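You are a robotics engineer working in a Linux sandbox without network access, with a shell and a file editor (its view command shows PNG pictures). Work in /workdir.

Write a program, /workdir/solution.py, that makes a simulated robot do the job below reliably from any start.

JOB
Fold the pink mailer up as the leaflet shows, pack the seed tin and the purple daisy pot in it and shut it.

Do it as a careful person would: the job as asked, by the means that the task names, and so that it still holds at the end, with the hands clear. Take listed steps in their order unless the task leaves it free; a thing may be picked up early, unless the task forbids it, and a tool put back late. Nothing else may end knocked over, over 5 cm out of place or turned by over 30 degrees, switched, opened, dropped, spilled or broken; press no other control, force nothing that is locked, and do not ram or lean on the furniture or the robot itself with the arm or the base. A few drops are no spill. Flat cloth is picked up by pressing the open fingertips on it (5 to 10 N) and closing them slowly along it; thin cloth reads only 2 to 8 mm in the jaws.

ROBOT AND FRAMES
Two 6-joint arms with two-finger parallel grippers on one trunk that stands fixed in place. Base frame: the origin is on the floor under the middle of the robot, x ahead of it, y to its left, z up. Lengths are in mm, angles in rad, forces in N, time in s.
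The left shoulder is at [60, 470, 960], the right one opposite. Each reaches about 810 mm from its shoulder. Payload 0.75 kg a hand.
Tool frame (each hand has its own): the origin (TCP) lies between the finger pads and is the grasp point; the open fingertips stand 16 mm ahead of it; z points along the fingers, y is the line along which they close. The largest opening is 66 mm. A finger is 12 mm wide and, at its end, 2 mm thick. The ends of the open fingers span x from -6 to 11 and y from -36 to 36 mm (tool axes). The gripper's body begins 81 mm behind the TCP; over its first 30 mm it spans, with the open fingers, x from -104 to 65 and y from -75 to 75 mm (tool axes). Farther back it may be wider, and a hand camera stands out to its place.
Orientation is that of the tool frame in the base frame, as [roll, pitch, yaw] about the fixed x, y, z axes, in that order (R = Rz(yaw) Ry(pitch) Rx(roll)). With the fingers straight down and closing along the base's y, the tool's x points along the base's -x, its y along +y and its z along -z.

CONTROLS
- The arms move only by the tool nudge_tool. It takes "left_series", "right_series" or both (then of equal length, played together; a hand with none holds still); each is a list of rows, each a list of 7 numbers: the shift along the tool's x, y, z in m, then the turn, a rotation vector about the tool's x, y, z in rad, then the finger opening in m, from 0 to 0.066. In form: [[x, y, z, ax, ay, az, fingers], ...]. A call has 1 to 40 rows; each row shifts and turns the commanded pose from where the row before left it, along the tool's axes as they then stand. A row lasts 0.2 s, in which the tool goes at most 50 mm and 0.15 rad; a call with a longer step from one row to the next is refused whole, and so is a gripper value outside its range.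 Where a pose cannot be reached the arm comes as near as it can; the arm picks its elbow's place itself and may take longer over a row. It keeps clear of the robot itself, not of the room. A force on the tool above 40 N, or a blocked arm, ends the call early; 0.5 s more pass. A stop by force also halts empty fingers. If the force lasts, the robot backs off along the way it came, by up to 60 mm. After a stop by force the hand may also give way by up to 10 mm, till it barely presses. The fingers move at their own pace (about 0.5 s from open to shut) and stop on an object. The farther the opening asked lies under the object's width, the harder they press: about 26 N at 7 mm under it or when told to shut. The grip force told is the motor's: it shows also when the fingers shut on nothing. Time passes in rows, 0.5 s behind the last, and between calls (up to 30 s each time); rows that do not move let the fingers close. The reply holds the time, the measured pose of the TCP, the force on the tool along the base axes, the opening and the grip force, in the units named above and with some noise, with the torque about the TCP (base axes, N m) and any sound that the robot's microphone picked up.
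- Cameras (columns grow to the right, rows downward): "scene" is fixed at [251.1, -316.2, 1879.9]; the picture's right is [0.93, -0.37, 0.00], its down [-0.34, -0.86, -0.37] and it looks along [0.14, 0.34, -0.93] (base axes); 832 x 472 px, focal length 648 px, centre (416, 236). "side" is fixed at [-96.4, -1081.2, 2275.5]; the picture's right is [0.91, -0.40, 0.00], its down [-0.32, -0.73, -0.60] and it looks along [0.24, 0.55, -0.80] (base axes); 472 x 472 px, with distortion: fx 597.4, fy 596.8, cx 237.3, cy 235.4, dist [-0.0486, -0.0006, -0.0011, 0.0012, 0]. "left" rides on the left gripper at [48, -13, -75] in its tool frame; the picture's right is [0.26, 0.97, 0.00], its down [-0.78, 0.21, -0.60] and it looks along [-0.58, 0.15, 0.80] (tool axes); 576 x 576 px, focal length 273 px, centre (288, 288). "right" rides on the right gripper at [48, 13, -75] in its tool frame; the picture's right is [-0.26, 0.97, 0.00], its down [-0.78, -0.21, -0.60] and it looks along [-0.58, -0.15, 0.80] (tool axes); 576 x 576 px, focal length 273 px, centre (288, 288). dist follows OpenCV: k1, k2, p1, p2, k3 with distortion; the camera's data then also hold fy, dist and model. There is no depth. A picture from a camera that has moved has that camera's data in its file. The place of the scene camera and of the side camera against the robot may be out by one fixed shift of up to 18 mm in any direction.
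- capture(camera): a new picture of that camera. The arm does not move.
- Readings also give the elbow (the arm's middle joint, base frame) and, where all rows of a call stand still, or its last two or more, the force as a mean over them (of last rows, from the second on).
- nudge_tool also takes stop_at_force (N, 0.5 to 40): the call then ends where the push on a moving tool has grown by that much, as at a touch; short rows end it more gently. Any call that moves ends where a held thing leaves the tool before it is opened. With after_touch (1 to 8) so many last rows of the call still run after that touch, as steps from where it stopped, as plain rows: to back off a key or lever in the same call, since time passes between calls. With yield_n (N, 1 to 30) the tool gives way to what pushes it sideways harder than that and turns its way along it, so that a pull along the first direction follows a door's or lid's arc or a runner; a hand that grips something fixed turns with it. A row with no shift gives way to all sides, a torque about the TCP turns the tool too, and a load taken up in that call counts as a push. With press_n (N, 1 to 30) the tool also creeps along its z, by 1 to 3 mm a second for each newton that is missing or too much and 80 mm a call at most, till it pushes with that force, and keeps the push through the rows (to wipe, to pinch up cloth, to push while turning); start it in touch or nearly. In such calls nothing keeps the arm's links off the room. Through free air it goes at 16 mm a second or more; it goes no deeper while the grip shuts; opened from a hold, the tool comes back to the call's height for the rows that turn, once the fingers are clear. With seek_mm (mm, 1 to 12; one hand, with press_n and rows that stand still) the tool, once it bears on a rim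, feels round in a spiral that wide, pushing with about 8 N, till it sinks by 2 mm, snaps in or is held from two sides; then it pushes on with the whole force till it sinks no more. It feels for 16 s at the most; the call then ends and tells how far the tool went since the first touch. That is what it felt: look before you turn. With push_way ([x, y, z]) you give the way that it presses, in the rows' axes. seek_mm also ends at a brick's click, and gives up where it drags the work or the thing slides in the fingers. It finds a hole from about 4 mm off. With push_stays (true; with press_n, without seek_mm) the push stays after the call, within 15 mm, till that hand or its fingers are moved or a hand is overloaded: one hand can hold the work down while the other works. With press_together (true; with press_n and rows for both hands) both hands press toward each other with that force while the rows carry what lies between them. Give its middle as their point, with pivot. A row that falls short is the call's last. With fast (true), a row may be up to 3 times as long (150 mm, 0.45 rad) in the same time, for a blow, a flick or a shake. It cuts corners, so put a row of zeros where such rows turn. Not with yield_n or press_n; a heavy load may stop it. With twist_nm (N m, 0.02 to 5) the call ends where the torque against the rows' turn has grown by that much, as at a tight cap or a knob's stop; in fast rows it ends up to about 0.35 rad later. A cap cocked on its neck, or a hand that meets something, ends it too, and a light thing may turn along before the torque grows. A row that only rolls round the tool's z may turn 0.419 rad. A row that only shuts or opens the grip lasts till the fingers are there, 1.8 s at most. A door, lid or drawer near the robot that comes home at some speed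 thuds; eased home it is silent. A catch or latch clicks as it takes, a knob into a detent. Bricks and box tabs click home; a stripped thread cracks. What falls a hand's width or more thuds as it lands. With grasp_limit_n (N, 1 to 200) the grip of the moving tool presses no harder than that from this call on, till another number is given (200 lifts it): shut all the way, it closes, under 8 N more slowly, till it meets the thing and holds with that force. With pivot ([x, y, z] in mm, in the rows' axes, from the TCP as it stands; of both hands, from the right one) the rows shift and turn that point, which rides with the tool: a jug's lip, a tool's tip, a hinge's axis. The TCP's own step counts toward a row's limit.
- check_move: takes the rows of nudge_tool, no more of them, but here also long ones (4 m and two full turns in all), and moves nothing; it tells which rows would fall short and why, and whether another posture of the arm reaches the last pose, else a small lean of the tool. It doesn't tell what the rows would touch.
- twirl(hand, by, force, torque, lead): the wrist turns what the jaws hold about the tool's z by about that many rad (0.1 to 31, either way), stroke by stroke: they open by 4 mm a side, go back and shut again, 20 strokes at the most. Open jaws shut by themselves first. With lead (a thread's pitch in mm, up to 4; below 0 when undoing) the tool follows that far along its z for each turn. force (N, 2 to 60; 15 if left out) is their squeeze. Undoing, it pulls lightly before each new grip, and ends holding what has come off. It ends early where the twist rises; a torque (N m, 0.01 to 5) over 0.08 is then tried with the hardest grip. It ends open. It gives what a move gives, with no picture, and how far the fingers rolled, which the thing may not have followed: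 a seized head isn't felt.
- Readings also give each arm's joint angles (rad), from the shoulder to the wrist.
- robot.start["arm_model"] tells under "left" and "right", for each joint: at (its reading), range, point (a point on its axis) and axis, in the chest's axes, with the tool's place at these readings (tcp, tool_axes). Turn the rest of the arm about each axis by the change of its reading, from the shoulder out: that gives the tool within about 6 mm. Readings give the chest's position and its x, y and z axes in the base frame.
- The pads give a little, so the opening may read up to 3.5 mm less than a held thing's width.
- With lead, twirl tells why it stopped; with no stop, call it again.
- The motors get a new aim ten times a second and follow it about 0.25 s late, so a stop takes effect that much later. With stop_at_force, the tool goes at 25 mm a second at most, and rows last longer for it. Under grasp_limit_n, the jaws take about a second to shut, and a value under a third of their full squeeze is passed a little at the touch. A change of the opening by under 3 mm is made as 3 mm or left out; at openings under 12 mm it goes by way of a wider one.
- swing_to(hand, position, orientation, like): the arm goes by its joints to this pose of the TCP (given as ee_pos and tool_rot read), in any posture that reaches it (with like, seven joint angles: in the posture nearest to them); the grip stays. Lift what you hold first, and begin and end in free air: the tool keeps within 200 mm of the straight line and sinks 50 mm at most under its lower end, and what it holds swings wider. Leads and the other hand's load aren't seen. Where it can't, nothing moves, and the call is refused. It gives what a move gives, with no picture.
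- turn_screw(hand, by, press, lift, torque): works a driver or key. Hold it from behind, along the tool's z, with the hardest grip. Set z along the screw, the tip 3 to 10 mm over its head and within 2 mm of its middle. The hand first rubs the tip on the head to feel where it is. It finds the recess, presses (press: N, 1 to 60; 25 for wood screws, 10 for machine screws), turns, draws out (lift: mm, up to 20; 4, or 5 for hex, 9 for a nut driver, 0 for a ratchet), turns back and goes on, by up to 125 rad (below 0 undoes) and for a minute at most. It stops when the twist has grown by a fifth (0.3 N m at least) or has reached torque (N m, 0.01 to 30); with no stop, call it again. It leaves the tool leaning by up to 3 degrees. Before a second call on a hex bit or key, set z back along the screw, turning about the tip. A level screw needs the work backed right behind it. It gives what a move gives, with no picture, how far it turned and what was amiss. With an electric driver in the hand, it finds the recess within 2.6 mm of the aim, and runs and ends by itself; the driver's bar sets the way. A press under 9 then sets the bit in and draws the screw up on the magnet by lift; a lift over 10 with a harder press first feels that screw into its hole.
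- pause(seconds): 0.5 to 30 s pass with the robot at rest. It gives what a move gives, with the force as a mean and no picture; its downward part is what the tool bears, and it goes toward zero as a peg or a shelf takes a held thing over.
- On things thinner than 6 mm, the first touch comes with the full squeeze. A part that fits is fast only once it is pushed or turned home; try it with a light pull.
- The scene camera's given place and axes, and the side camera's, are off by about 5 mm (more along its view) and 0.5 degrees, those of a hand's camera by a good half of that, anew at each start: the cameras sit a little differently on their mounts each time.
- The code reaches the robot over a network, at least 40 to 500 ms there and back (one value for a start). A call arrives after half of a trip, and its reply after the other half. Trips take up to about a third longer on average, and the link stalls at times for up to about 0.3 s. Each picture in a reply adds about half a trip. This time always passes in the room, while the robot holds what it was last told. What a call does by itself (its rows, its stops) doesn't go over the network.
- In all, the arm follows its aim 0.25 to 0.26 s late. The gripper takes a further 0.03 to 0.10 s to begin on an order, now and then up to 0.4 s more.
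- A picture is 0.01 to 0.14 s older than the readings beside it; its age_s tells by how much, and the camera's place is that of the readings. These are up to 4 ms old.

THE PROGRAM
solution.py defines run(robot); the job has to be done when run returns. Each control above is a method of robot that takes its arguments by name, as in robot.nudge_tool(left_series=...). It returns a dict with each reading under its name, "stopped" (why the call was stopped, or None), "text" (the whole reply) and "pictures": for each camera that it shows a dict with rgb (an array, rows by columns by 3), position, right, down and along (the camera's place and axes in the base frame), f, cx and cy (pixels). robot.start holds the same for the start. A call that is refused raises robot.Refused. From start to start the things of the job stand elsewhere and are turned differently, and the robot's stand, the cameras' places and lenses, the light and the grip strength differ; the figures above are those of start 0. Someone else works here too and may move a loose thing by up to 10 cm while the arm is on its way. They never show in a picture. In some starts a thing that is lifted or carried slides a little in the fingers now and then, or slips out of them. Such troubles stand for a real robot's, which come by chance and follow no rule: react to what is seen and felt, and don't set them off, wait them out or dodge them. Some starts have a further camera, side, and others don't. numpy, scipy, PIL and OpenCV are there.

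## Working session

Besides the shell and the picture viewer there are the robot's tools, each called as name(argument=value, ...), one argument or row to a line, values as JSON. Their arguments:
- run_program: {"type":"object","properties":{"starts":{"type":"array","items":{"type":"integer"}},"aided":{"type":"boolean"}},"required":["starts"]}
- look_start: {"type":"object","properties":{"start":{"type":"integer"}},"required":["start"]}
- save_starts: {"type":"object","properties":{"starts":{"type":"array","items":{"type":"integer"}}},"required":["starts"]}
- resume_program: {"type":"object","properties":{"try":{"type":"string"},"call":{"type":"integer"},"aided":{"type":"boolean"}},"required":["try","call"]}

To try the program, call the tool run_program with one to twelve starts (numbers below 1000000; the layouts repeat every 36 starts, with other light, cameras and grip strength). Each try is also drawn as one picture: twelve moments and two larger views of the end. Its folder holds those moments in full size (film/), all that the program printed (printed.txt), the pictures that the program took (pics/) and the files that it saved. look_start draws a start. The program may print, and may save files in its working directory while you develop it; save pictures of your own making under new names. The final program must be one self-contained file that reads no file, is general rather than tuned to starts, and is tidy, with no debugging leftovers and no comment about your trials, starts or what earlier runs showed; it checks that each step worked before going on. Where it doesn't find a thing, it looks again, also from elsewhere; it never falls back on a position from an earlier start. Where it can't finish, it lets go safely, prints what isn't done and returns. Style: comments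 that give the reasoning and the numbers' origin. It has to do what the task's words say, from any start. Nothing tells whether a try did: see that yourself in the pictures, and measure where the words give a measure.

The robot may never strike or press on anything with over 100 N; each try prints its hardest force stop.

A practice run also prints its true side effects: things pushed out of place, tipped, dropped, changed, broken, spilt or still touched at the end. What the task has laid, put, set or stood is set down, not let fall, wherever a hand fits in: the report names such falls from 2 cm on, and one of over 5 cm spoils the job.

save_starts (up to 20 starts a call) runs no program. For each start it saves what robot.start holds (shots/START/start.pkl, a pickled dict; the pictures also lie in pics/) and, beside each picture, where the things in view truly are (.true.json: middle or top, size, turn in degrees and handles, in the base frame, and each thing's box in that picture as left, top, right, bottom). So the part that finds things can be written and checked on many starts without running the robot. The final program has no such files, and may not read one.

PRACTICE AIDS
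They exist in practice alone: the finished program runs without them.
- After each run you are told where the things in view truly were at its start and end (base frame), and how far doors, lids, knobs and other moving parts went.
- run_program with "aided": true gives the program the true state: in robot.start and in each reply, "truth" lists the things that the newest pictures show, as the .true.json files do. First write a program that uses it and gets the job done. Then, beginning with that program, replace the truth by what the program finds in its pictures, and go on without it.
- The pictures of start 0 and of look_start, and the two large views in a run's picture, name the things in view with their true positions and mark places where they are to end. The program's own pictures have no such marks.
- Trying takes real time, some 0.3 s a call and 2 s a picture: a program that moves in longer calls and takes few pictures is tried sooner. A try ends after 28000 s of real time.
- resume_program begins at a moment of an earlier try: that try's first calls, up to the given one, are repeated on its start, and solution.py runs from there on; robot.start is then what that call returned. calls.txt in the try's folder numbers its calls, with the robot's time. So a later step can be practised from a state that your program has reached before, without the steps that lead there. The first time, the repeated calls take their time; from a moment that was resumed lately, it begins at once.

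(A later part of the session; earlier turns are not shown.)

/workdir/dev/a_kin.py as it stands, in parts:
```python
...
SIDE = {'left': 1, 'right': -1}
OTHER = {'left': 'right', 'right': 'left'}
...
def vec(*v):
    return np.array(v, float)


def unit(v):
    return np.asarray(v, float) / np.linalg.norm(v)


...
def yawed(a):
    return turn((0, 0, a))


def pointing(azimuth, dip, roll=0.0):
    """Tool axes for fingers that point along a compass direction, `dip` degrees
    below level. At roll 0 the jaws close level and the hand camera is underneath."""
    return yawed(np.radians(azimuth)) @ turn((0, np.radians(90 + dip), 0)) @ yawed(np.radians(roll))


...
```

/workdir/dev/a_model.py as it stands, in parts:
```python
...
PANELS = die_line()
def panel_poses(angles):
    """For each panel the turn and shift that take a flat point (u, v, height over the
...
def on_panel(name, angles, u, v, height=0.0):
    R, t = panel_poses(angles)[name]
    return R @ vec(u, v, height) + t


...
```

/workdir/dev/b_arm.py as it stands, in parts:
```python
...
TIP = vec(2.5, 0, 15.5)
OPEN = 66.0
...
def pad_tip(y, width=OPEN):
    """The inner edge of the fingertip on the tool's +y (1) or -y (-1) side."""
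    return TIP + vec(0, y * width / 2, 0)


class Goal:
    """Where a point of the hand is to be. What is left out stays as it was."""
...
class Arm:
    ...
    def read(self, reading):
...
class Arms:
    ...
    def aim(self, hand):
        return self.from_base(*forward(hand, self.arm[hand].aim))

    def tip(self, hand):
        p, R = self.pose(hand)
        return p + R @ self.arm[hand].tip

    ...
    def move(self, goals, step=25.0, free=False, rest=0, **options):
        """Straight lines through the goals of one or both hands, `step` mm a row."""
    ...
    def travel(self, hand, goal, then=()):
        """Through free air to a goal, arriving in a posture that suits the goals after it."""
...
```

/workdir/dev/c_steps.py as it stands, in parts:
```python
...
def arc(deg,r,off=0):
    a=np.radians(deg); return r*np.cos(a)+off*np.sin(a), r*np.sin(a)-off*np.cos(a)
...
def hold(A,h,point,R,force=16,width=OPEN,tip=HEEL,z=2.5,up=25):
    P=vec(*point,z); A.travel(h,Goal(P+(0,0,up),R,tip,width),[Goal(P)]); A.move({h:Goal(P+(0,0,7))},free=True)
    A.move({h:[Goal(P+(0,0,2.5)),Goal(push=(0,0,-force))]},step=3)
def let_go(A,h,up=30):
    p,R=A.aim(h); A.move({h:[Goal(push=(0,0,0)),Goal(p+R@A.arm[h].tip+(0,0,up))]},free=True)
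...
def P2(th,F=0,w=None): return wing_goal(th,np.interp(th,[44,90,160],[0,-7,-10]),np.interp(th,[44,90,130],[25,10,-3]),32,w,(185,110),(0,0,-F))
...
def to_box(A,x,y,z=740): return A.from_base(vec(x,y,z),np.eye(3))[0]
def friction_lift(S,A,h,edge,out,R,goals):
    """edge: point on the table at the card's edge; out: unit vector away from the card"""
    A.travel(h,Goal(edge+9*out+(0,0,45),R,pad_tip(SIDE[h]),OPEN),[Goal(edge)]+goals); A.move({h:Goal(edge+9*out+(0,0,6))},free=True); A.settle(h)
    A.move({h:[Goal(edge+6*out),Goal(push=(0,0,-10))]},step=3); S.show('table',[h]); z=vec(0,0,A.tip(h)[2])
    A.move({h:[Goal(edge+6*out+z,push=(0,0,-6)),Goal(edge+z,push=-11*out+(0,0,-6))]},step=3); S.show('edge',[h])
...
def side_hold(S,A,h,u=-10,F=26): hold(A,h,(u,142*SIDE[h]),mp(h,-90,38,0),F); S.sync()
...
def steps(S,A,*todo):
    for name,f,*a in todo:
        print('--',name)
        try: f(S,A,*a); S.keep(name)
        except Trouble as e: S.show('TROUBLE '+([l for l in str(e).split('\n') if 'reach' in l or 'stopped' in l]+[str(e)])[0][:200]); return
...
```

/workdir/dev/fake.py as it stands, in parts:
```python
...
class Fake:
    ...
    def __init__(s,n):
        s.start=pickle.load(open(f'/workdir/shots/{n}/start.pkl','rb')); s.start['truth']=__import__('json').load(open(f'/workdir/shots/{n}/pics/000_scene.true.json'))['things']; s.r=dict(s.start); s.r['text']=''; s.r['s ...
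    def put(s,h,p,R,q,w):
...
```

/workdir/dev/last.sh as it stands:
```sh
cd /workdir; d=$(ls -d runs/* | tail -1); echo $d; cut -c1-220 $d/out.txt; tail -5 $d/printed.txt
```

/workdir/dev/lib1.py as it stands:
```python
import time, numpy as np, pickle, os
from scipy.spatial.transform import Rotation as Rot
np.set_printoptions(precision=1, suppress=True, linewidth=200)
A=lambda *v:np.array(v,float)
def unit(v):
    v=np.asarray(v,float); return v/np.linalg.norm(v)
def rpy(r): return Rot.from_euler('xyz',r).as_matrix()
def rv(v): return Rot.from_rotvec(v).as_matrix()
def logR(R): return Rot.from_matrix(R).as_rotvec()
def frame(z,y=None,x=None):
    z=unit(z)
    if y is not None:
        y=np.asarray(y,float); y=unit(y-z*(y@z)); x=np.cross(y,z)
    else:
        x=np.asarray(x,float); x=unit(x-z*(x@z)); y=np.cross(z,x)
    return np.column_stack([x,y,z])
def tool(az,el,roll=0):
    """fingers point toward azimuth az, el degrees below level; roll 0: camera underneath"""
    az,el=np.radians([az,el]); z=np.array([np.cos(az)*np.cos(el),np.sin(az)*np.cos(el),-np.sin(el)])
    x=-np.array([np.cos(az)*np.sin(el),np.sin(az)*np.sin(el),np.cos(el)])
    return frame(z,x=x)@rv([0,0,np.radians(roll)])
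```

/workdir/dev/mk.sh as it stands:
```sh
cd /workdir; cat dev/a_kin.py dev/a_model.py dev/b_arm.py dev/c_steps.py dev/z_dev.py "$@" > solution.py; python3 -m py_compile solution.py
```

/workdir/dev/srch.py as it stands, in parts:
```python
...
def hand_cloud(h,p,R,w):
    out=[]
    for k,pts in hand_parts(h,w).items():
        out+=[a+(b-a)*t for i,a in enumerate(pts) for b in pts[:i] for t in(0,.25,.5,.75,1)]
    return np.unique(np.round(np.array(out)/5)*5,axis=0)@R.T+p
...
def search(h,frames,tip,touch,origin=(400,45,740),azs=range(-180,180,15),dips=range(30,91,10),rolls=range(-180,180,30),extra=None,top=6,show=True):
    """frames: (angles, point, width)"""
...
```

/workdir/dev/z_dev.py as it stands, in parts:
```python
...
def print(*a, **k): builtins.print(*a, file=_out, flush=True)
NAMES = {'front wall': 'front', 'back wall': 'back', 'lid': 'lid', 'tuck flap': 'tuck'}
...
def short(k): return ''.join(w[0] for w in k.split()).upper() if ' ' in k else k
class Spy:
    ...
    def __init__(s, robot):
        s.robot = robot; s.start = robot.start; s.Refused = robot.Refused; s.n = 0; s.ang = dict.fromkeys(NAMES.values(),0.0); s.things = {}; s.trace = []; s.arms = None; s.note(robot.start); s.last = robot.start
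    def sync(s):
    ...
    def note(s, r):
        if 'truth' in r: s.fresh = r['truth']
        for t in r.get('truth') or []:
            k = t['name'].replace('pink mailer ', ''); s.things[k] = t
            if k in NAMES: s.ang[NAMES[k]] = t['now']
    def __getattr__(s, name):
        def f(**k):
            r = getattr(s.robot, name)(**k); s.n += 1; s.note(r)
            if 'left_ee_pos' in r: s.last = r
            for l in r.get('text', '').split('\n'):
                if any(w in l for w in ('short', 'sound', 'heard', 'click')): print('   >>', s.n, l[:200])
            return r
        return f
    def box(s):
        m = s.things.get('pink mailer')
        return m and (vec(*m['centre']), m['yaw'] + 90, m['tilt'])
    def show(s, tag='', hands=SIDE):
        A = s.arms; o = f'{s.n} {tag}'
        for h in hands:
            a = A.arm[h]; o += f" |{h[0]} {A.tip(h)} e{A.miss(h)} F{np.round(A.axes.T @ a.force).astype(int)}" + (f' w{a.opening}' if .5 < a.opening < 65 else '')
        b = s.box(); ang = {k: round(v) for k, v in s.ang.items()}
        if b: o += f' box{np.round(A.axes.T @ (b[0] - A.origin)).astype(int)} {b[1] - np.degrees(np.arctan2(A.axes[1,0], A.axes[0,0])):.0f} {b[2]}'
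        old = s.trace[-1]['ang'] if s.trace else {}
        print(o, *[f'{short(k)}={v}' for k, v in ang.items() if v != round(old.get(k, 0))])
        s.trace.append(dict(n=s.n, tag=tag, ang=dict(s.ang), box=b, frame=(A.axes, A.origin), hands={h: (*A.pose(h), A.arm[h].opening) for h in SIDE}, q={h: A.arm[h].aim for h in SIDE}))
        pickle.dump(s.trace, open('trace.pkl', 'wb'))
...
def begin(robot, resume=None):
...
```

View /workdir/start0/pics/000_scene.png

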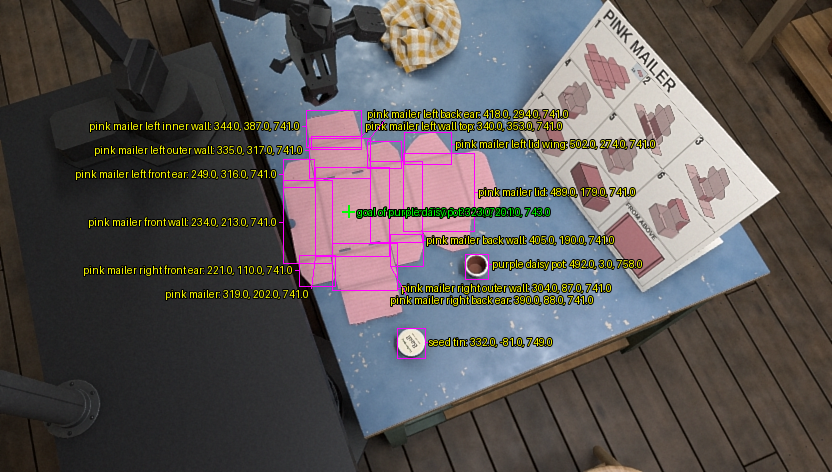

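View /workdir/tmp/leaf0.png

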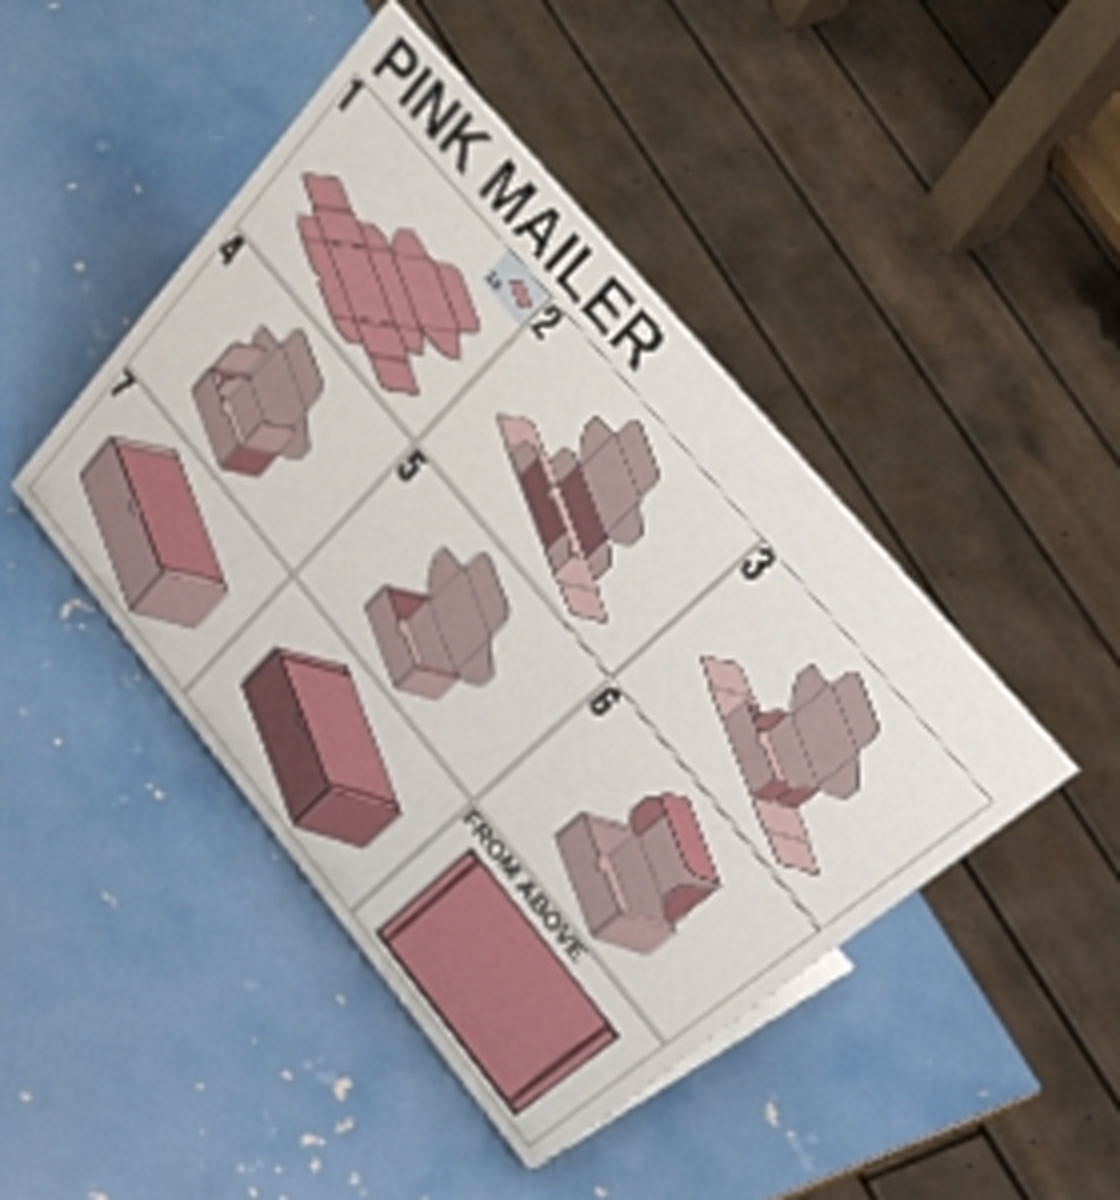

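```bash
cd /workdir; cat > tmp/s2.py <<'E'
exec(open('/workdir/dev/srch.py').read())
O=(380,45,740)
print('press back')
Q,t=panel_poses({'back':128,'lid':0})['left wing']; R=Q@pointing(-90-32,0,-90); ex=hand_cloud('left',Q@vec(185,110,0)+t-R@vec(2.5,0,0),R,2)
fr=[({'back':a},on_panel('back',{'back':a},54+52,-50,-4),0) for a in(168,128,110,95)]
search('right',fr,vec(2.5,0,16),{('tip','back'):30,('fing','back'):6},origin=O,azs=range(90,181,10),dips=range(25,66,10),top=4,extra=ex)
base={'back':88,'front':88,'left wing':10}
R=mp=pointing(-90,90,-90); print(R)
ex=hand_cloud('right',vec(-12,-35,19),pointing(180,90,0),66); print(ex.min(0),ex.max(0))
ex=hand_cloud('right',vec(-12,-35,19),pointing(0,90,0),66); print(ex.min(0),ex.max(0))
ex=hand_cloud('right',vec(-12,-35,19),pointing(180,90,0),66)
for wall,su in(('back',1),('front',-1)):
    nm='left %s ear'%wall; print(nm)
    fr=[({**base,nm:a},on_panel(nm,{**base,nm:a},su*65,80+40,-4),0) for a in(0,45,90,135,170)]
    search('left',fr,vec(2.5,0,16),{('tip',nm):30,('fing',nm):6,('tip',wall):10,('fing',wall):4},origin=O,azs=range(-150,-29,10),dips=range(30,71,10),rolls=(-90,-60,-30,0,30,60,90),top=2,extra=ex)
E
time python3 tmp/s2.py; cat tmp/lay.py | head -30
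```

```text
press back
const (120, 35, -60) [ 1  5  2 -1] fing+1-right wing
const (120, 35, -90) [ 0  5  2 -1] fing-1-right wing
const (120, 35, 120) [-1  5  3 -2] cam-right wing
const (130, 55, -60) [ 8  6  3 -2] d405-right wing
path [((130, 45, -60), 8, 'tip+1-lid'), ((130, 35, -60), 7, 'tip-1-lid'), ((130, 45, -60), 4, 'tip-1-lid'), ((120, 35, -60), -1, 'fing+1-right wing')]
[[-1.  0.  0.]
 [ 0.  1. -0.]
 [-0. -0. -1.]]
[-137. -110.    4.] [ 48.  40. 229.]
[ -72. -110.    4.] [113.  40. 229.]
left back ear
const (-60, 40, 90) [ 2  3  3  3 -2] d405-left front ear
const (-60, 40, -90) [ 2  3  8  3 -2] fing-1-left wing
path [((-140, 40, 30), 9, 'fing-1-left back ear'), ((-110, 40, 30), 12, 'fing+1-left back ear'), ((-80, 50, 90), 10, 'fing+1-left back ear'), ((-70, 50, 90), 9, 'fing+1-left back ear'), ((-60, 50, 90), -2, 'rail-lid')]
left front ear
const (-70, 30, 0) [ 4  5  6  0 -3] fing-1-front
const (-70, 40, 0) [ 3  9 11 -2 -3] fing-1-front
path [((-50, 40, 30), 9, 'fing+1-left front ear'), ((-60, 40, 30), 11, 'fing+1-left front ear'), ((-70, 40, 30), 12, 'fing+1-left front ear'), ((-90, 40, 60), 8, 'rail-table'), ((-110, 40, 60), 1, 'fing-1-front')]
exec(open('dev/lib1.py').read()+open('dev/card0.py').read())
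import json,glob
poses=pickle.load(open('tmp/poses.pkl','rb')); tiles=[]
for n in range(36):
    st=pickle.load(open(f'shots/{n}/start.pkl','rb')); c0,a=poses[n]; T={}
    for f in glob.glob(f'shots/{n}/pics/*.true.json'):
        for t in json.load(open(f))['things']: T[t['name']]=t
    Rb=rv([0,0,a])[:2,:2]
    g=lambda k:(np.round(Rb.T@(A(*T[k]['centre'][:2])-c0)).astype(int) if k in T else None)
    print(n,np.round(c0).astype(int),round(np.degrees(a)),'tin',g('seed tin'),'pot',g('purple daisy pot'),end='\n' if n%2 else '  |  ')
    S=4.0; xs=np.arange(900,100,-S); ys=np.arange(500,-400,-S); X=np.stack([*np.meshgrid(xs,ys,indexing='ij'),np.full((len(xs),len(ys)),740.)],-1)
    ims=[]
    for cam in('scene','side'):
        pic=st['pictures'][cam]; R,c=cam_of(pic); xy,z=project(pic,R,c,X); ims.append(cv2.remap(pic['rgb'],xy[...,0].astype('f4'),xy[...,1].astype('f4'),1))
    im=np.where((ims[1].astype(int).sum(2)>ims[0].astype(int).sum(2)+120)[...,None],ims[1],ims[0]).copy()
    cv2.line(im,(0,int(750/S)),(300,int(750/S)),(255,0,0),1); cv2.drawMarker(im,(int(500/S),int(500/S)),(0,255,0),0,10); cv2.putText(im,str(n),(2,14),0,.5,(255,255,0),1); tiles.append(im)
cv2.imwrite('tmp/a.png',np.vstack([np.hstack(tiles[i:i+6]) for i in range(0,36,6)])[...,::-1])
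real	0m8.258s
user	0m8.408s
sys	0m0.090s
```

```bash
cd /workdir; cat >> dev/c_steps.py <<'E'

def axes_of(z,y):
    """tool axes: fingers along z, closing along y, hand camera (x) as low as can be"""
    z=unit(z); y=unit(y-z*(y@z)); return np.column_stack([np.cross(y,z),y,z])
def floor_hold(S,A,h,v=-35,F=24,u=-8,w=OPEN):
    R=pointing(180,98,0); P=vec(u,v,2.5)
    A.travel(h,Goal(P+(-12,0,85),R,TIP,w),[Goal(P)]); A.move({h:Goal(P+(0,0,8))},free=True)
    A.move({h:[Goal(P+(0,0,2.5)),Goal(push=(0,0,-F))]},step=3); S.sync()
def back2(S,A):
    side_hold(S,A,Rr); A.move({L:P2(44)},free=True); A.move({L:Goal(width=0)},rest=3)
    A.move({L:[P2(a,np.interp(a,[44,70,128],[0,4,6])) for a in np.linspace(44,130,18)[1:]]}); S.show('130',[L])
    let_go(A,Rr); S.show('unheld',[L]); S.sync()
    def B(th,off=4,F=0,r=50): return Goal(on_panel('back',{'back':th},54+r,-40,-off),pointing(128,45,-60),TIP,0,(0,0,-F))
    th=S.ang['back']; A.travel(Rr,B(th,35),[B(th),B(170)]); A.move({Rr:[B(th,4),B(th+7,4,3)]},step=6); S.show('touch',[Rr])
    A.move({L:Goal(width=30,push=(0,0,0))},rest=2); p,R=A.aim(L); A.move({L:Goal(p-50*R[:,2])}); S.show('Loff',[Rr])
    for a in(150,160,170): A.move({Rr:[B(a-5,4,8),B(a,4,9)]},step=6); S.show(f'{a}',[Rr])
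    A.move({Rr:[B(a,4,(a-100)/10) for a in range(160,99,-10)]}); S.show('100',[Rr])
    A.move({Rr:[B(90),Goal(B(90).point+(20,-20,15))]}); S.show('off',[Rr]); S.sync()
def front1(S,A):
    v=-20; floor_hold(S,A,Rr,-35,18,u=5)
    def W(a,r=64.2,F=8,off=0,w=None):
        u,z=arc(a,r,off); fu,fz=arc(a,-F); return Goal((-54-u,v,z),push=(-fu,0,fz),width=w)
def pinch_over(S,A,h,panel,at,s,tilt,last=170):
    """at: place along the crease (flat coordinates of a point on it)"""
    base={**S.ang,panel:0}; Q,t=panel_poses(base)[panel]; c=Q@vec(*at,0)+t; n=Q[:,2]; axis=Q@vec(*PANELS[panel][2],0); d=np.cross(n,axis)
    up=axis*np.sign(axis[2]); z=-d*np.cos(np.radians(tilt))-up*np.sin(np.radians(tilt)); R=axes_of(z,n); y=1
    if R[2,0]>0: R=axes_of(z,-n); y=-1
    def P(a,r,off=2.4): a=np.radians(a); return c+r*(np.cos(a)*d+np.sin(a)*n)+off*(np.sin(a)*d-np.cos(a)*n)
    def G(a,r,off=2.4):
        p=P(a,r,off); w=float(np.clip((p-c)@n+1.4,0,OPEN)) if a>=90 else s+4
        return Goal(p,R,pad_tip(y,w),w)
    a0=S.ang[panel]; sweep=[G(a,np.interp(a,[0,90],[s+12,s+2])) for a in np.linspace(a0,90,7)]
    g=G(a0,s+12,22); A.travel(h,Goal(g.point-35*z,R,g.tip,g.width),sweep); A.move({h:g},free=True)
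    A.move({h:sweep}); S.show('90',[h])
    A.move({h:[G(a,s+2) for a in(105,120,132,144,154,163)]}); S.show('163',[h])
    A.move({h:Goal(width=0,tip=TIP)},rest=2); S.show('shut',[h])
    A.move({h:[G(a,s+2) for a in(150,135,120,100,90)]+[G(90,s+2,25)]}); S.show('off',[h])
    A.move({h:Goal(A.tip(h)-35*z)})
def ears(S,A,h):
    for wall,su in(('back',1),('front',-1)):
        pinch_over(S,A,h,f'{h} {wall} ear',(su*(54+27),79.85*SIDE[h]),20,30); S.sync()
E
cat > dev/e15.py <<'E'
def front1(S,A):
    v=-25; hold(A,Rr,(15,-30),pointing(90,48,0),18,40); S.sync()
    def W(a,r=64.2,F=8,off=0,w=None):
        u,z=arc(a,r,off); fu,fz=arc(a,-F); return Goal((-54-u,v,z),push=(-fu,0,fz),width=w)
    G=[W(a) for a in (3,6,12,18,26,34,42,50,58,66,74)]+[W(74,F=0),Goal((-125,v,55))]
    friction_lift(S,A,L,vec(-118.2,v,0),vec(-1,0,0),pointing(0,80,-90),G); A.move({L:G[:11]}); S.show('74',[L]); A.move({L:G[11:]}); S.show('off',[L]); let_go(A,Rr)
def run(robot):
    S,A=begin(robot,'026_start21/back1')
    steps(S,A,('back2',back2))
E
sh dev/mk.sh dev/e15.py; python3 dev/fake.py 21; cat tmp/out.txt | cut -c1-150
```

```text
dry ok 7 15.3
-- back2
42 130 |l [-20.4 109.9 108.6] e[ 0.  0. -0.] F[0 0 0] box[0 0 1] 0 0
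43 unheld |l [-20.4 109.9 108.6] e[ 0.  0. -0.] F[0 0 0] box[0 0 1] 0 0
43 TROUBLE the right arm cannot reach [453.   23.8 718.2] |l [-20.4 109.9 108.6] e[ 0.  0. -0.] F[0 0 0] |r [  45.4 -169.    35. ] e[-0.  0.  0.] F[0 
```

```bash
cd /workdir; sed -i "s/s.r=dict(s.start);/s.r=dict(s.start); del s.r['truth']; s.start['truth']=[t for t in s.start['truth'] if 'mailer' not in t['name']];/" dev/fake.py
cat >> dev/z_dev.py <<'E'
def expect(S,**k):
    if type(S.robot).__name__=='Fake': S.ang.update({a.replace('_',' '):b for a,b in k.items()})
E
python3 - <<'E'
s=open('/workdir/dev/c_steps.py').read()
s=s.replace("S.show('130',[L])\n","S.show('130',[L]); expect(S,back=128)\n").replace("S.show('off',[Rr]); S.sync()\ndef front1","S.show('off',[Rr]); expect(S,back=88); S.sync()\ndef front1")
s=s.replace("    A.move({h:Goal(A.tip(h)-35*z)})\n","    A.move({h:Goal(A.tip(h)-35*z)}); expect(S,**{panel:93})\n")
open('/workdir/dev/c_steps.py','w').write(s)
E
cat > dev/e15.py <<'E'
def front1(S,A):
    v=-15; hold(A,Rr,(12,-35),pointing(90,48,0),20,24); S.sync()
    def W(a,r=64.2,F=8,off=0,w=None):
        u,z=arc(a,r,off); fu,fz=arc(a,-F); return Goal((-54-u,v,z),push=(-fu,0,fz),width=w)
    G=[W(a) for a in (3,6,12,18,26,34,42,50,58,66,74)]+[W(74,F=0),Goal((-125,v,65))]
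    friction_lift(S,A,L,vec(-118.2,v,0),vec(-1,0,0),pointing(0,80,-90),G); A.move({L:G[:11]}); S.show('74',[L]); A.move({L:G[11:]}); S.show('off',[L]); let_go(A,Rr)
def run(robot):
    S,A=begin(robot,'026_start21/back1')
    steps(S,A,('back2',back2))
E
sh dev/mk.sh dev/e15.py; python3 dev/fake.py 21; cat tmp/out.txt | cut -c1-150
```

```text
dry ok 7 15.100000000000001
-- back2
42 130 |l [-20.4 109.9 108.6] e[ 0. -0. -0.] F[0 0 0]
43 unheld |l [-20.4 109.9 108.6] e[ 0. -0. -0.] F[0 0 0] back=128
43 TROUBLE the right arm cannot reach [454.3  -2.2 814.2] |l [-20.4 109.9 108.6] e[ 0. -0. -0.] F[0 0 0] |r [ -10. -142.   35.] e[-0.  0.  0.] F[0 1 0
```

```bash
cd /workdir; python3 tmp/lay.py | cut -c1-130
```

```text
0 [319 202] -8 tin [  50 -279] pot [ 198 -174]  |  1 [346 153] -11 tin [ 297 -253] pot [ 139 -225]
2 [312  73] 7 tin [ -10 -304] pot [ 137 -168]  |  3 [367 128] 19 tin [ -48 -271] pot [  71 -165]
4 [324 155] -7 tin [  75 -262] pot [ 238 -186]  |  5 [344  59] 16 tin [ 131 -327] pot [ -55 -314]
6 [246  59] 4 tin [ 135 -264] pot [ 266 -230]  |  7 [384  85] 22 tin [-144 -171] pot [ 137 -339]
8 [358 133] 0 tin [ -46 -292] pot [ 200 -187]  |  9 [346 169] 35 tin [-145 -176] pot [  28 -301]
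10 [316  40] 24 tin [ 143 -154] pot [ 205 -192]  |  11 [384 121] 3 tin [ -76 -276] pot [ 212 -188]
12 [301  15] 3 tin [ 270 -136] pot [ 139 -210]  |  13 [345 136] -24 tin [  91 -251] pot [ 167 -190]
14 [328  94] -36 tin [ 151 -221] pot [ 296 -132]  |  15 [274 -14] -17 tin [ 264 -138] pot [ 177 -200]
16 [243  57] -12 tin [ 104 -321] pot [ 115 -231]  |  17 [406 121] 27 tin [-143 -165] pot [-101 -288]
18 [236   3] -8 tin [  78 -275] pot [ 266 -214]  |  19 [347 144] 33 tin [ -40 -385] pot [  42 -288]
20 [261  68] -11 tin [ 189 -226] pot [ 178 -144]  |  21 [344  71] 1 tin [ 113 -202] pot [ 264 -184]
22 [328  54] 16 tin [ -94 -236] pot [ -25 -362]  |  23 [269 153] -22 tin [ 149 -198] pot [ 284 -181]
24 [331  73] -5 tin [ 296 -272] pot [ 188 -174]  |  25 [316 165] 3 tin [ 170 -175] pot [  29 -306]
26 [300  93] 17 tin [ 147 -185] pot [  71 -264]  |  27 [385 114] 31 tin [-231 -225] pot [  21 -348]
28 [283 -14] 11 tin [ 176 -246] pot [ 263 -193]  |  29 [345 100] -22 tin [  60 -317] pot [ 140 -204]
30 [304 130] 1 tin [  19 -333] pot [ 154 -236]  |  31 [300 106] -2 tin [ -11 -339] pot [ 173 -196]
32 [311 166] 5 tin [ 270 -272] pot [  69 -309]  |  33 [398 203] 2 tin [ 142 -339] pot [ 105 -232]
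34 [284  84] -31 tin [ 144 -195] pot [358 -75]  |  35 [336 113] 29 tin [ -74 -361] pot [-182 -301]
```

View /workdir/tmp/a.png

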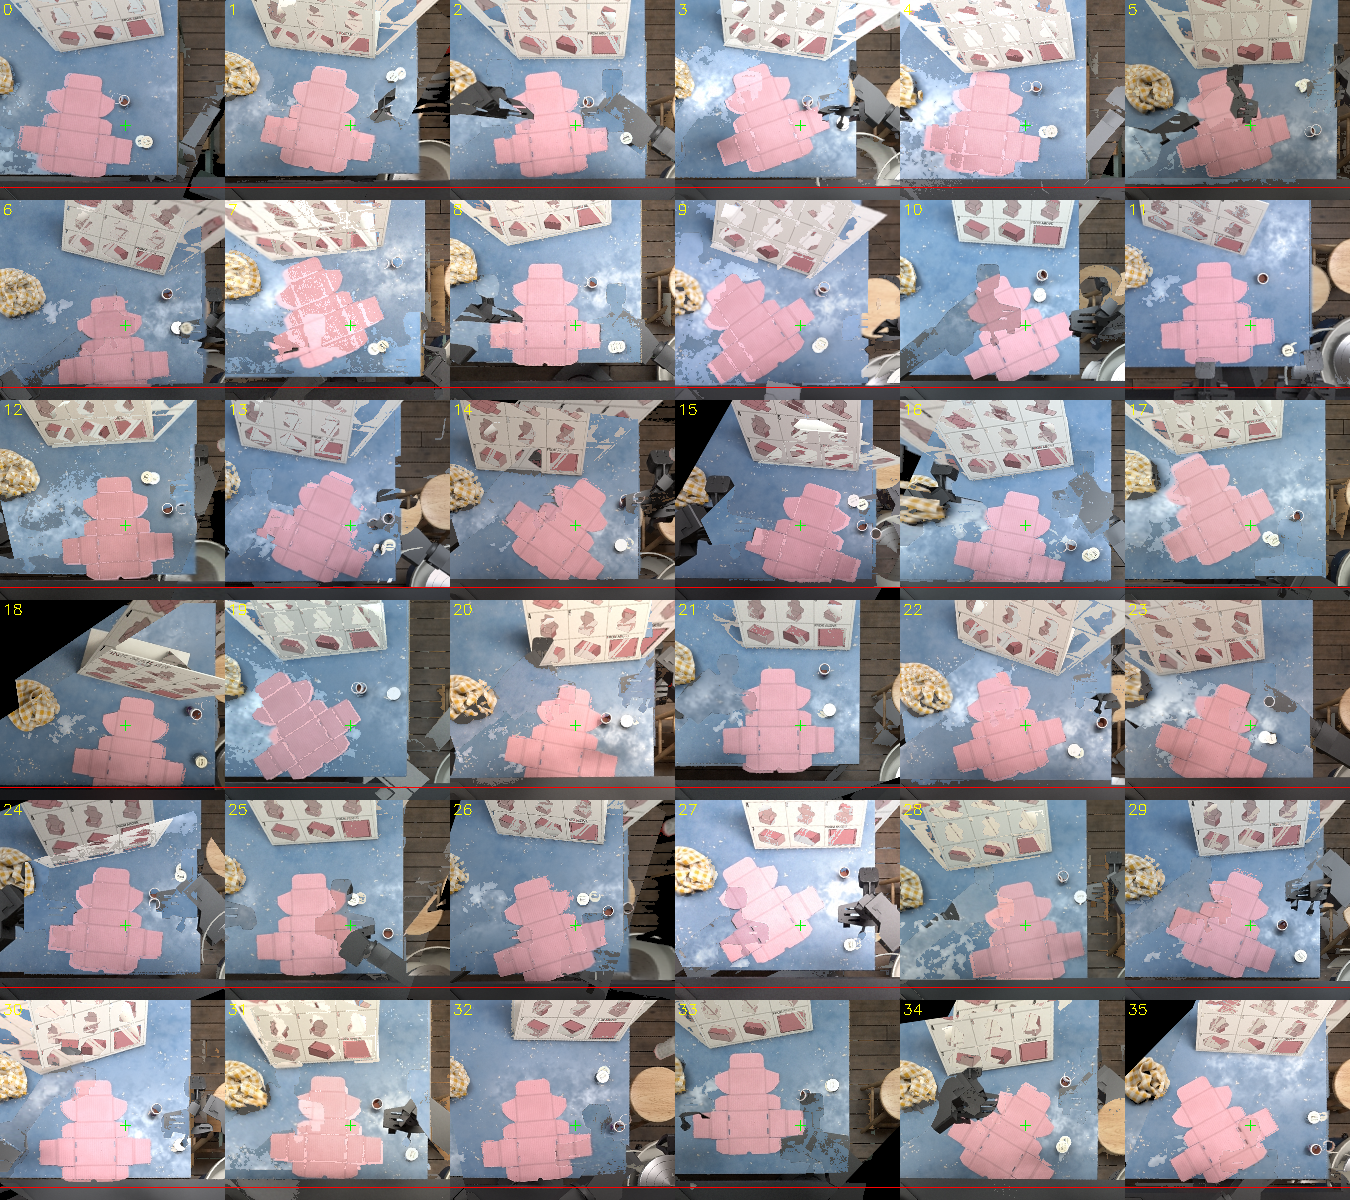

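```bash
cd /workdir; sed -i "s/on_panel('back',{'back':th},54+r,-40,-off),pointing(128,45,-60)/on_panel('back',{'back':th},54+r,-55,-off),pointing(125,45,-60)/" dev/c_steps.py
cat > dev/e15.py <<'E'
def carry(S,A):
    A.move({L:P2(40)},free=True); A.move({L:Goal(width=0)},rest=3); d=to_box(A,370,45)
    A.move({L:Goal(A.tip(L)+(d[0],d[1],1))},step=8); A.move({L:Goal(width=30)},rest=2); A.origin=A.origin+A.axes@vec(d[0],d[1],0); S.show('carried',[L]); S.sync()
def front(S,A):
    v=-62; side_hold(S,A,Rr,F=28)
    def W(a,r=64.2,F=8,off=0,w=OPEN,dip=80):
        u,z=arc(a,r,off); fu,fz=arc(a,-F); return Goal((-54-u,v,z),pointing(0,dip,-90),pad_tip(1,w),w,(-fu,0,fz))
    G=[W(a,np.interp(a,[0,20],[64,58])) for a in (3,6,12,18,26,34,42,50,58)]
    friction_lift(S,A,L,vec(-118.2,v,0),vec(-1,0,0),pointing(0,80,-90),G); A.move({L:G}); S.show('58',[L]); S.sync()
    A.move({L:[W(66,58,4,2),W(74,55,0,2),W(82,52,0,2),W(90,50,0,2)]}); S.show('90',[L])
    def V(a,F=0): g=W(a,50,0,2,np.interp(a,[90,120,150],[66,30,3]),np.interp(a,[90,150],[80,68])); g.push=(0,0,-F); return g
    A.move({L:[V(a,(a-90)/9) for a in range(100,151,10)]}); S.show('150',[L])
    for a in(160,170): A.move({L:V(a,9)},step=5); S.show(f'{a}',[L])
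    A.move({L:[V(a,(a-90)/9) for a in range(160,89,-10)]+[W(78,50,0,6),Goal((-80,v,95))]}); S.show('done',[L]); let_go(A,Rr); expect(S,front=88); S.sync()
def earsH(S,A,h):
    if A.arm[h].push.any(): let_go(A,h,85)
    floor_hold(S,A,OTHER[h],-35*SIDE[h]); ears(S,A,h)
def run(robot):
    S,A=begin(robot,'026_start21/back1')
    steps(S,A,('carry',carry),('back2',back2),('front',front),('earsL',earsH,L),('earsR',earsH,Rr))
E
sh dev/mk.sh dev/e15.py; python3 dev/fake.py 21; cat tmp/out.txt | cut -c1-150 | grep -v "^[0-9]* [0-9]"
```

```text
dry ok 73 169.3
-- carry
40 carried |l [144.  106.4  98.9] e[ 0. -0. -0.] F[0 0 0] w30.0
CHECKPOINT carry 40
-- back2
47 unheld |l [-20.4 109.9 108.6] e[ 0.  0. -0.] F[0 0 0] back=128
49 touch |r [ 21.5 -55.   39.6] e[-0. -0.  0.] F[0 1 0]
51 Loff |r [ 21.5 -55.   39.6] e[-0. -0.  0.] F[0 1 0]
56 off |r [ 78.  -75.   66.4] e[ 0. -0. -0.] F[0 1 0]
CHECKPOINT back2 56
-- front
63 table |l [-124.2  -62.    -0. ] e[ 0.  0. -0.] F[0 0 0] back=88
64 edge |l [-118.2  -62.    -0. ] e[ 0. -0.  0.] F[0 0 0]
70 done |l [-80. -62.  95.] e[ 0. -0.  0.] F[0 0 0]
CHECKPOINT front 71
-- earsL
81 shut |l [51.3 59.5 28.5] e[-0.  0. -0.] F[0 0 0]
82 off |l [ 33.  104.9  29.2] e[-0.  0.  0.] F[0 0 0] w23.400000000000002
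89 shut |l [-51.3  59.5  28.5] e[ 0. -0.  0.] F[0 0 0]
90 off |l [-33.  104.9  29.2] e[ 0. -0.  0.] F[0 0 0] w23.400000000000002
CHECKPOINT earsL 91
-- earsR
100 shut |r [ 51.3 -59.5  28.5] e[-0.  0.  0.] F[0 1 0]
101 off |r [  33.  -104.9   29.2] e[-0. -0.  0.] F[0 1 0] w23.400000000000002
107 shut |r [-51.3 -59.5  28.5] e[ 0. -0. -0.] F[0 1 0]
108 off |r [ -33.  -104.8   29.2] e[-0.  0. -0.] F[0 1 0] w23.400000000000002
CHECKPOINT earsR 109
```

resume_program(
  try="026_start21",
  call=36,
  aided=true,
)

```text
start 21: the program ran to its end; ended at 111 s after 11 calls; force stops 0; side effects: gift box left dust is still touched; picture: runs/028_start21/film.png
truly, at the start (base frame, mm): pink mailer middle [344.0, 71.0, 741.0], turned -89.0 degrees; seed tin middle [460.0, -129.0, 749.0], turned 55.0 degrees; pink mailer inside top [348.0, 71.0, 743.0], turned -89.0 degrees; purple daisy pot middle [611.0, -109.0, 758.0], turned -142.0 degrees; pink mailer left back ear middle [427.0, 176.0, 741.0], turned to 0.0 degrees (shut 90.0, open 0.0); pink mailer left outer wall middle [342.0, 187.0, 741.0], turned to -0.0 degrees (shut 90.0, open 0.0); pink mailer left wall top middle [341.0, 223.0, 741.0], turned to 0.0 degrees (shut 90.0, open 0.0); pink mailer back wall middle [430.0, 73.0, 741.0], turned to -0.0 degrees (shut 90.0, open 0.0); pink mailer left inner wall middle [341.0, 258.0, 741.0], turned to 0.0 degrees (shut 90.0, open 0.0); pink mailer left front ear middle [257.0, 174.0, 741.0], turned to -0.0 degrees (shut 90.0, open 0.0); pink mailer left lid wing middle [514.0, 170.0, 741.0], turned to 0.0 degrees (shut 90.0, open 0.0); pink mailer front wall middle [258.0, 70.0, 741.0], turned to -0.0 degrees (shut 90.0, open 0.0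); pink mailer lid middle [515.0, 74.0, 741.0], turned to -0.0 degrees (shut 90.0, open 0.0); pink mailer right back ear middle [430.0, -31.0, 741.0], turned to 0.0 degrees (shut 90.0, open 0.0); pink mailer right outer wall middle [345.0, -45.0, 741.0], turned to -0.0 degrees (shut 90.0, open 0.0); pink mailer right lid wing middle [517.0, -22.0, 741.0], turned to 0.0 degrees (shut 90.0, open 0.0)
truly, at the end (base frame, mm): pink mailer middle [361.0, 37.0, 741.0], turned -89.0 degrees; seed tin middle [531.0, -191.0, 749.0], turned 55.0 degrees; pink mailer inside top [365.0, 38.0, 743.0], turned -89.0 degrees; purple daisy pot middle [611.0, -109.0, 758.0], turned -142.0 degrees; pink mailer left lid wing middle [347.0, 133.0, 838.0], turned to -2.9 degrees (shut 90.0, open 0.0); pink mailer right wall top middle [365.0, -114.0, 742.0], turned to 0.3 degrees (shut 90.0, open 0.0); pink mailer right outer wall middle [364.0, -79.0, 742.0], turned to 0.0 degrees (shut 90.0, open 0.0); pink mailer right inner wall middle [365.0, -150.0, 742.0], turned to 0.0 degrees (shut 90.0, open 0.0); pink mailer right back ear middle [399.0, -65.0, 767.0], turned to -0.1 degrees (shut 90.0, open 0.0); pink mailer right lid wing middle [350.0, -59.0, 838.0], turned to 0.0 degrees (shut 90.0, open 0.0); pink mailer left back ear middle [394.0, 142.0, 767.0], turned to 0.0 degrees (shut 90.0, open 0.0); pink mailer left outer wall middle [358.0, 153.0, 742.0], turned to 0.0 degrees (shut 90.0, open 0.0); pink mailer right front ear middle [278.0, -68.0, 742.0], turned to 1.4 degrees (shut 90.0, open 0.0); pink mailer left wall top middle [357.0, 189.0, 742.0], turned to -0.0 degrees (shut 90.0, open 0.0); pink mailer lid middle [348.0, 37.0, 838.0], turned to -3.4 degrees (shut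 90.0, open 0.0); pink mailer left front ear middle [273.0, 139.0, 742.0], turned to 0.0 degrees (shut 90.0, open 0.0)
truly, parts that move: pink mailer left back ear turns from 90 (shut) to 0 (open) degrees: 0 at the start, 0 to 0 on the way, 0 at the end; pink mailer left outer wall turns from 90 (shut) to 0 (open) degrees: -0 at the start, -0 to -0 on the way, 0 at the end; pink mailer left wall top turns from 90 (shut) to 0 (open) degrees: 0 at the start, 0 to 0 on the way, -0 at the end; pink mailer back wall turns from 90 (shut) to 0 (open) degrees: -0 at the start, -0 to 39.4 on the way, 39.4 at the end; pink mailer left inner wall turns from 90 (shut) to 0 (open) degrees: 0 at the start, 0 to 0 on the way, 0 at the end; pink mailer left front ear turns from 90 (shut) to 0 (open) degrees: -0 at the start, -0 to -0 on the way, 0 at the end; pink mailer left lid wing turns from 90 (shut) to 0 (open) degrees: 0 at the start, -2.9 to 29.6 on the way, -2.9 at the end; pink mailer front wall turns from 90 (shut) to 0 (open) degrees: -0 at the start, -0 to 0.3 on the way, 0.3 at the end
```

```bash
cd /workdir; sh dev/last.sh
```

```text
runs/028_start21
-- carry
40 carried |l [142.1 102.2  97.3] e[ 0.4 -1.1  0.5] F[0 0 0] w29.9 box[-2 -5  2] -1 0 back=34 lid=1 LW=26
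CHECKPOINT carry 40
-- back2
46 130 |l [-16.6 116.9 104.1] e[ 3.8  7.  -4.5] F[2 3 5] w2.0 box[-2  1  2] 1 0 back=39 lid=-3 LW=-3 RFE=1
47 unheld |l [-21.  113.8 103.5] e[-0.6  3.9 -5.2] F[1 1 5] w2.0 box[-7 -3  1] -0 0
47 TROUBLE the right arm cannot reach [481.4 -24.3 757.9] |l [-13.1 116.4 103.5] e[-0.6  3.9 -5.2] F[1 1 5] w2.0 |r [  -1.  -140.3   34.2] e[ 2.5 -0.9 -0.8] F[ 4  2 -4] box[0 0 1] -0 0
```

```bash
cd /workdir; python3 -c "
import json
for t in json.load(open('shots/21/pics/000_scene.true.json'))['things']:
    if 'left back ear' in t['name'] or t['name'].endswith('lid') or t['name']=='pink mailer': print(t)
"; tail -8 runs/028_start21/calls.txt | cut -c1-150; ls runs/028_start21/pics | tail -5
```

```text
{'name': 'pink mailer', 'centre': [344.0, 71.0, 741.0], 'size': [166.0, 108.0, 3.0], 'yaw': -89.0, 'tilt': 0, 'foot_top_z': [740.0, 743.0], 'box': [317, 254, 427, 340]}
{'name': 'pink mailer left back ear', 'centre': [427.0, 176.0, 741.0], 'handles': [[423.0, 195.0, 741.0]], 'moves': 'turns', 'axis': [1.0, 0.02, 0.0], 'pivot': [430.0, 153.0, 741.0], 'now': 0.0, 'shut_open': [90.0, 0.0], 'box': [316, 220, 352, 253]}
{'name': 'pink mailer lid', 'centre': [515.0, 74.0, 741.0], 'moves': 'turns', 'axis': [0.02, -1.0, 0.0], 'pivot': [463.0, 73.0, 741.0], 'now': -0.0, 'shut_open': [90.0, 0.0], 'box': [357, 174, 450, 246]}
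40 94.3 s nudge_tool
41 97.3 s nudge_tool
42 98.3 s nudge_tool
43 100.9 s nudge_tool
44 102.0 s nudge_tool
45 103.7 s nudge_tool
46 108.0 s nudge_tool
47 110.6 s nudge_tool
050_scene.json
050_scene.png
```

```bash
cd /workdir; python3 - <<'E'
s=open('dev/z_dev.py').read()
s=s.replace("""            if k in NAMES: s.ang[NAMES[k]] = t['now']
""","""            if k in NAMES: s.ang[NAMES[k]] = t['now']
        seen = {NAMES[t['name'][12:]]: t for t in r.get('truth') or [] if t['name'][12:] in NAMES}; s.stale = [k for k in s.ang if k not in seen]
        def elev(a, b, axis):
            d = vec(*b) - vec(*a); axis = unit(axis); out = np.cross(vec(0, 0, 1), axis); return np.degrees(np.arctan2(d[2], d @ out)) % 360
        for wall, kids in (('back', ('lid', 'left back ear', 'right back ear')), ('front', ('left front ear', 'right front ear')), ('left outer', ('left top',)), ('right outer', ('right top',))):
            for k in kids:
                if wall in s.stale and k in seen and s.arms:
                    m = s.things['pink mailer']; Rb = yawed(np.radians(m['yaw'] + 90)); X = Rb.T @ (vec(*seen[k]['pivot']) - vec(*m['centre']))
                    out = np.cross(vec(0, 0, 1), vec(*PANELS[wall][2], 0)); a = np.degrees(np.arctan2(X[2], (X - vec(*PANELS[wall][1], 0)) @ out))
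                    if 'ear' in k:
                        ax = Rb.T @ vec(*seen[k]['axis']); ax = ax * np.sign(ax[2] if abs(ax[2]) > .1 else (ax @ out) * (X - vec(*PANELS[wall][1], 0)) @ out); a = np.degrees(np.arctan2(ax[2], ax @ out))
                    s.ang[wall] = a; s.stale.remove(wall)
""")
s=s.replace("f'{short(k)}={v}' for k, v in ang.items() if v != round(old.get(k, 0))])","f'{short(k)}={v}' for k, v in ang.items() if v != round(old.get(k, 0))], *[short(k)+'?' for k in s.watch if k in s.stale])")
s=s.replace("s.robot = robot; s.start","s.watch = []; s.robot = robot; s.start")
open('dev/z_dev.py','w').write(s)
s=open('dev/c_steps.py').read()
s=s.replace("    base={**S.ang,panel:0};","    S.watch=[panel,PANELS[panel][0]]; base={**S.ang,panel:0};")
open('dev/c_steps.py','w').write(s)
E
sed -i "s#begin(robot,'026_start21/back1')#begin(robot,'028_start21/carry')#; s#('carry',carry),##" dev/e15.py; sh dev/mk.sh dev/e15.py
```

```text
(no output)
```

resume_program(
  try="028_start21",
  call=40,
  aided=true,
)

```text
start 21: the program ran to its end; ended at 150 s after 20 calls; force stops 0; side effects: gift box right side is still touched; gift box right roll is still touched; picture: runs/029_start21/film.png
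truly, at the start (base frame, mm): pink mailer middle [344.0, 71.0, 741.0], turned -89.0 degrees; seed tin middle [460.0, -129.0, 749.0], turned 55.0 degrees; pink mailer inside top [348.0, 71.0, 743.0], turned -89.0 degrees; purple daisy pot middle [611.0, -109.0, 758.0], turned -142.0 degrees; pink mailer left back ear middle [427.0, 176.0, 741.0], turned to 0.0 degrees (shut 90.0, open 0.0); pink mailer left outer wall middle [342.0, 187.0, 741.0], turned to -0.0 degrees (shut 90.0, open 0.0); pink mailer left wall top middle [341.0, 223.0, 741.0], turned to 0.0 degrees (shut 90.0, open 0.0); pink mailer back wall middle [430.0, 73.0, 741.0], turned to -0.0 degrees (shut 90.0, open 0.0); pink mailer left inner wall middle [341.0, 258.0, 741.0], turned to 0.0 degrees (shut 90.0, open 0.0); pink mailer left front ear middle [257.0, 174.0, 741.0], turned to -0.0 degrees (shut 90.0, open 0.0); pink mailer left lid wing middle [514.0, 170.0, 741.0], turned to 0.0 degrees (shut 90.0, open 0.0); pink mailer front wall middle [258.0, 70.0, 741.0], turned to -0.0 degrees (shut 90.0, open 0.0); pink mailer lid middle [515.0, 74.0, 741.0], turned to -0.0 degrees (shut 90.0, open 0.0); pink mailer right back ear middle [430.0, -31.0, 741.0], turned to 0.0 degrees (shut 90.0, open 0.0); pink mailer right outer wall middle [345.0, -45.0, 741.0], turned to -0.0 degrees (shut 90.0, open 0.0); pink mailer right lid wing middle [517.0, -22.0, 741.0], turned to 0.0 degrees (shut 90.0, open 0.0)
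truly, at the end (base frame, mm): pink mailer middle [295.0, 39.0, 742.0], turned -91.0 degrees; seed tin middle [531.0, -191.0, 749.0], turned 55.0 degrees; pink mailer inside top [299.0, 39.0, 743.0], turned -91.0 degrees; purple daisy pot middle [611.0, -109.0, 758.0], turned -142.0 degrees; pink mailer right wall top middle [292.0, -113.0, 742.0], turned to 0.8 degrees (shut 90.0, open 0.0); pink mailer right inner wall middle [292.0, -148.0, 742.0], turned to 0.0 degrees (shut 90.0, open 0.0); pink mailer right outer wall middle [293.0, -77.0, 741.0], turned to -0.0 degrees (shut 90.0, open 0.0); pink mailer right front ear middle [208.0, -64.0, 742.0], turned to 1.2 degrees (shut 90.0, open 0.0); pink mailer right back ear middle [357.0, -66.0, 771.0], turned to 0.1 degrees (shut 90.0, open 0.0); pink mailer left front ear middle [211.0, 144.0, 742.0], turned to 0.1 degrees (shut 90.0, open 0.0); pink mailer front wall middle [209.0, 40.0, 742.0], turned to 0.3 degrees (shut 90.0, open 0.0); pink mailer left outer wall middle [296.0, 155.0, 742.0], turned to 0.0 degrees (shut 90.0, open 0.0); pink mailer left lid wing middle [381.0, 133.0, 855.0], turned to 13.0 degrees (shut 90.0, open 0.0); pink mailer left back ear middle [360.0, 142.0, 771.0], turned to 0.0 degrees (shut 90.0, open 0.0); pink mailer left wall top middle [297.0, 190.0, 742.0], turned to -0.0 degrees (shut 90.0, open 0.0); pink mailer right lid wing middle [384.0, -59.0, 853.0], turned to 0.7 degrees (shut 90.0, open 0.0)
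truly, parts that move: pink mailer left back ear turns from 90 (shut) to 0 (open) degrees: 0 at the start, 0 to 0 on the way, 0 at the end; pink mailer left outer wall turns from 90 (shut) to 0 (open) degrees: -0 at the start, -0 to -0 on the way, 0 at the end; pink mailer left wall top turns from 90 (shut) to 0 (open) degrees: 0 at the start, 0 to 0 on the way, -0 at the end; pink mailer back wall turns from 90 (shut) to 0 (open) degrees: -0 at the start, -0 to 127.9 on the way, 71.7 at the end; pink mailer left inner wall turns from 90 (shut) to 0 (open) degrees: 0 at the start, 0 to 0 on the way, -0 at the end; pink mailer left front ear turns from 90 (shut) to 0 (open) degrees: -0 at the start, -0 to 0.1 on the way, 0.1 at the end; pink mailer left lid wing turns from 90 (shut) to 0 (open) degrees: 0 at the start, -2.9 to 29.6 on the way, 13 at the end; pink mailer front wall turns from 90 (shut) to 0 (open) degrees: -0 at the start, -0 to 0.3 on the way, 0.3 at the end
```

```bash
cd /workdir; sh dev/last.sh
```

```text
runs/029_start21
-- back2
46 130 |l [-16.  117.  103.9] e[ 4.4  7.1 -4.7] F[3 0 5] w2.0 box[-2  1  2] 1 0 front=1 back=126 lid=-3 LW=-3 RT=1 RFE=1
47 unheld |l [-20.5 114.  103.7] e[-0.1  4.  -5. ] F[1 0 6] w2.0 box[-7 -3  1] -0 0 lid=-4
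49 touch |r [ 26.2 -58.2  41.1] e[ 3.1 -3.2  0.2] F[10  6 -2] box[-1  0  1] -0 0 back=128 lid=-5
51 Loff |r [ 24.  -58.   40.6] e[ 0.9 -3.  -0.3] F[ 8  5 -3] box[-54   2   1] 7 0 back=85 lid=0 LW=13
52 150 |r [ 13.3 -63.8  22.5] e[ 0.6 -8.8 -7.4] F[1 0 2] box[-62   1   1] 2 0 back=80 RW=1
53 160 |r [  7.3 -64.   10.8] e[ -1.1  -9.  -11.4] F[2 1 2] box[-64   2   1] -0 0 back=79
54 170 |r [  4.8 -64.8   3.3] e[ -0.7  -9.8 -10.7] F[1 1 3] box[-65   2   1] -1 0 back=77
55 100 |r [ 48.2 -53.5  53.8] e[-1.   1.5  2.5] F[-8 -6  2] box[-67   3   2] -2 0 back=72
56 off |r [ 80.7 -73.   75.7] e[2.7 2.  9.3] F[-4 -1 -1] box[-67   3   2] -2 0 front=0
CHECKPOINT back2 56
-- front
   >> 60 left hand out of reach, approached as far as the arm can: row 34 (row 34: the arm would meet the robot's body; short by 10.0 mm and 0.052 rad)
60 TROUBLE a move ended early: stopped in row 34 (left hand): the arm was blocked (arm near the robot's body); the commanded pose is now the measured one |l [-73.8  64.5  81.7] e[-0. -0.  0.] F[ 2 -6 -2] |r [  -9.6 -145.
```

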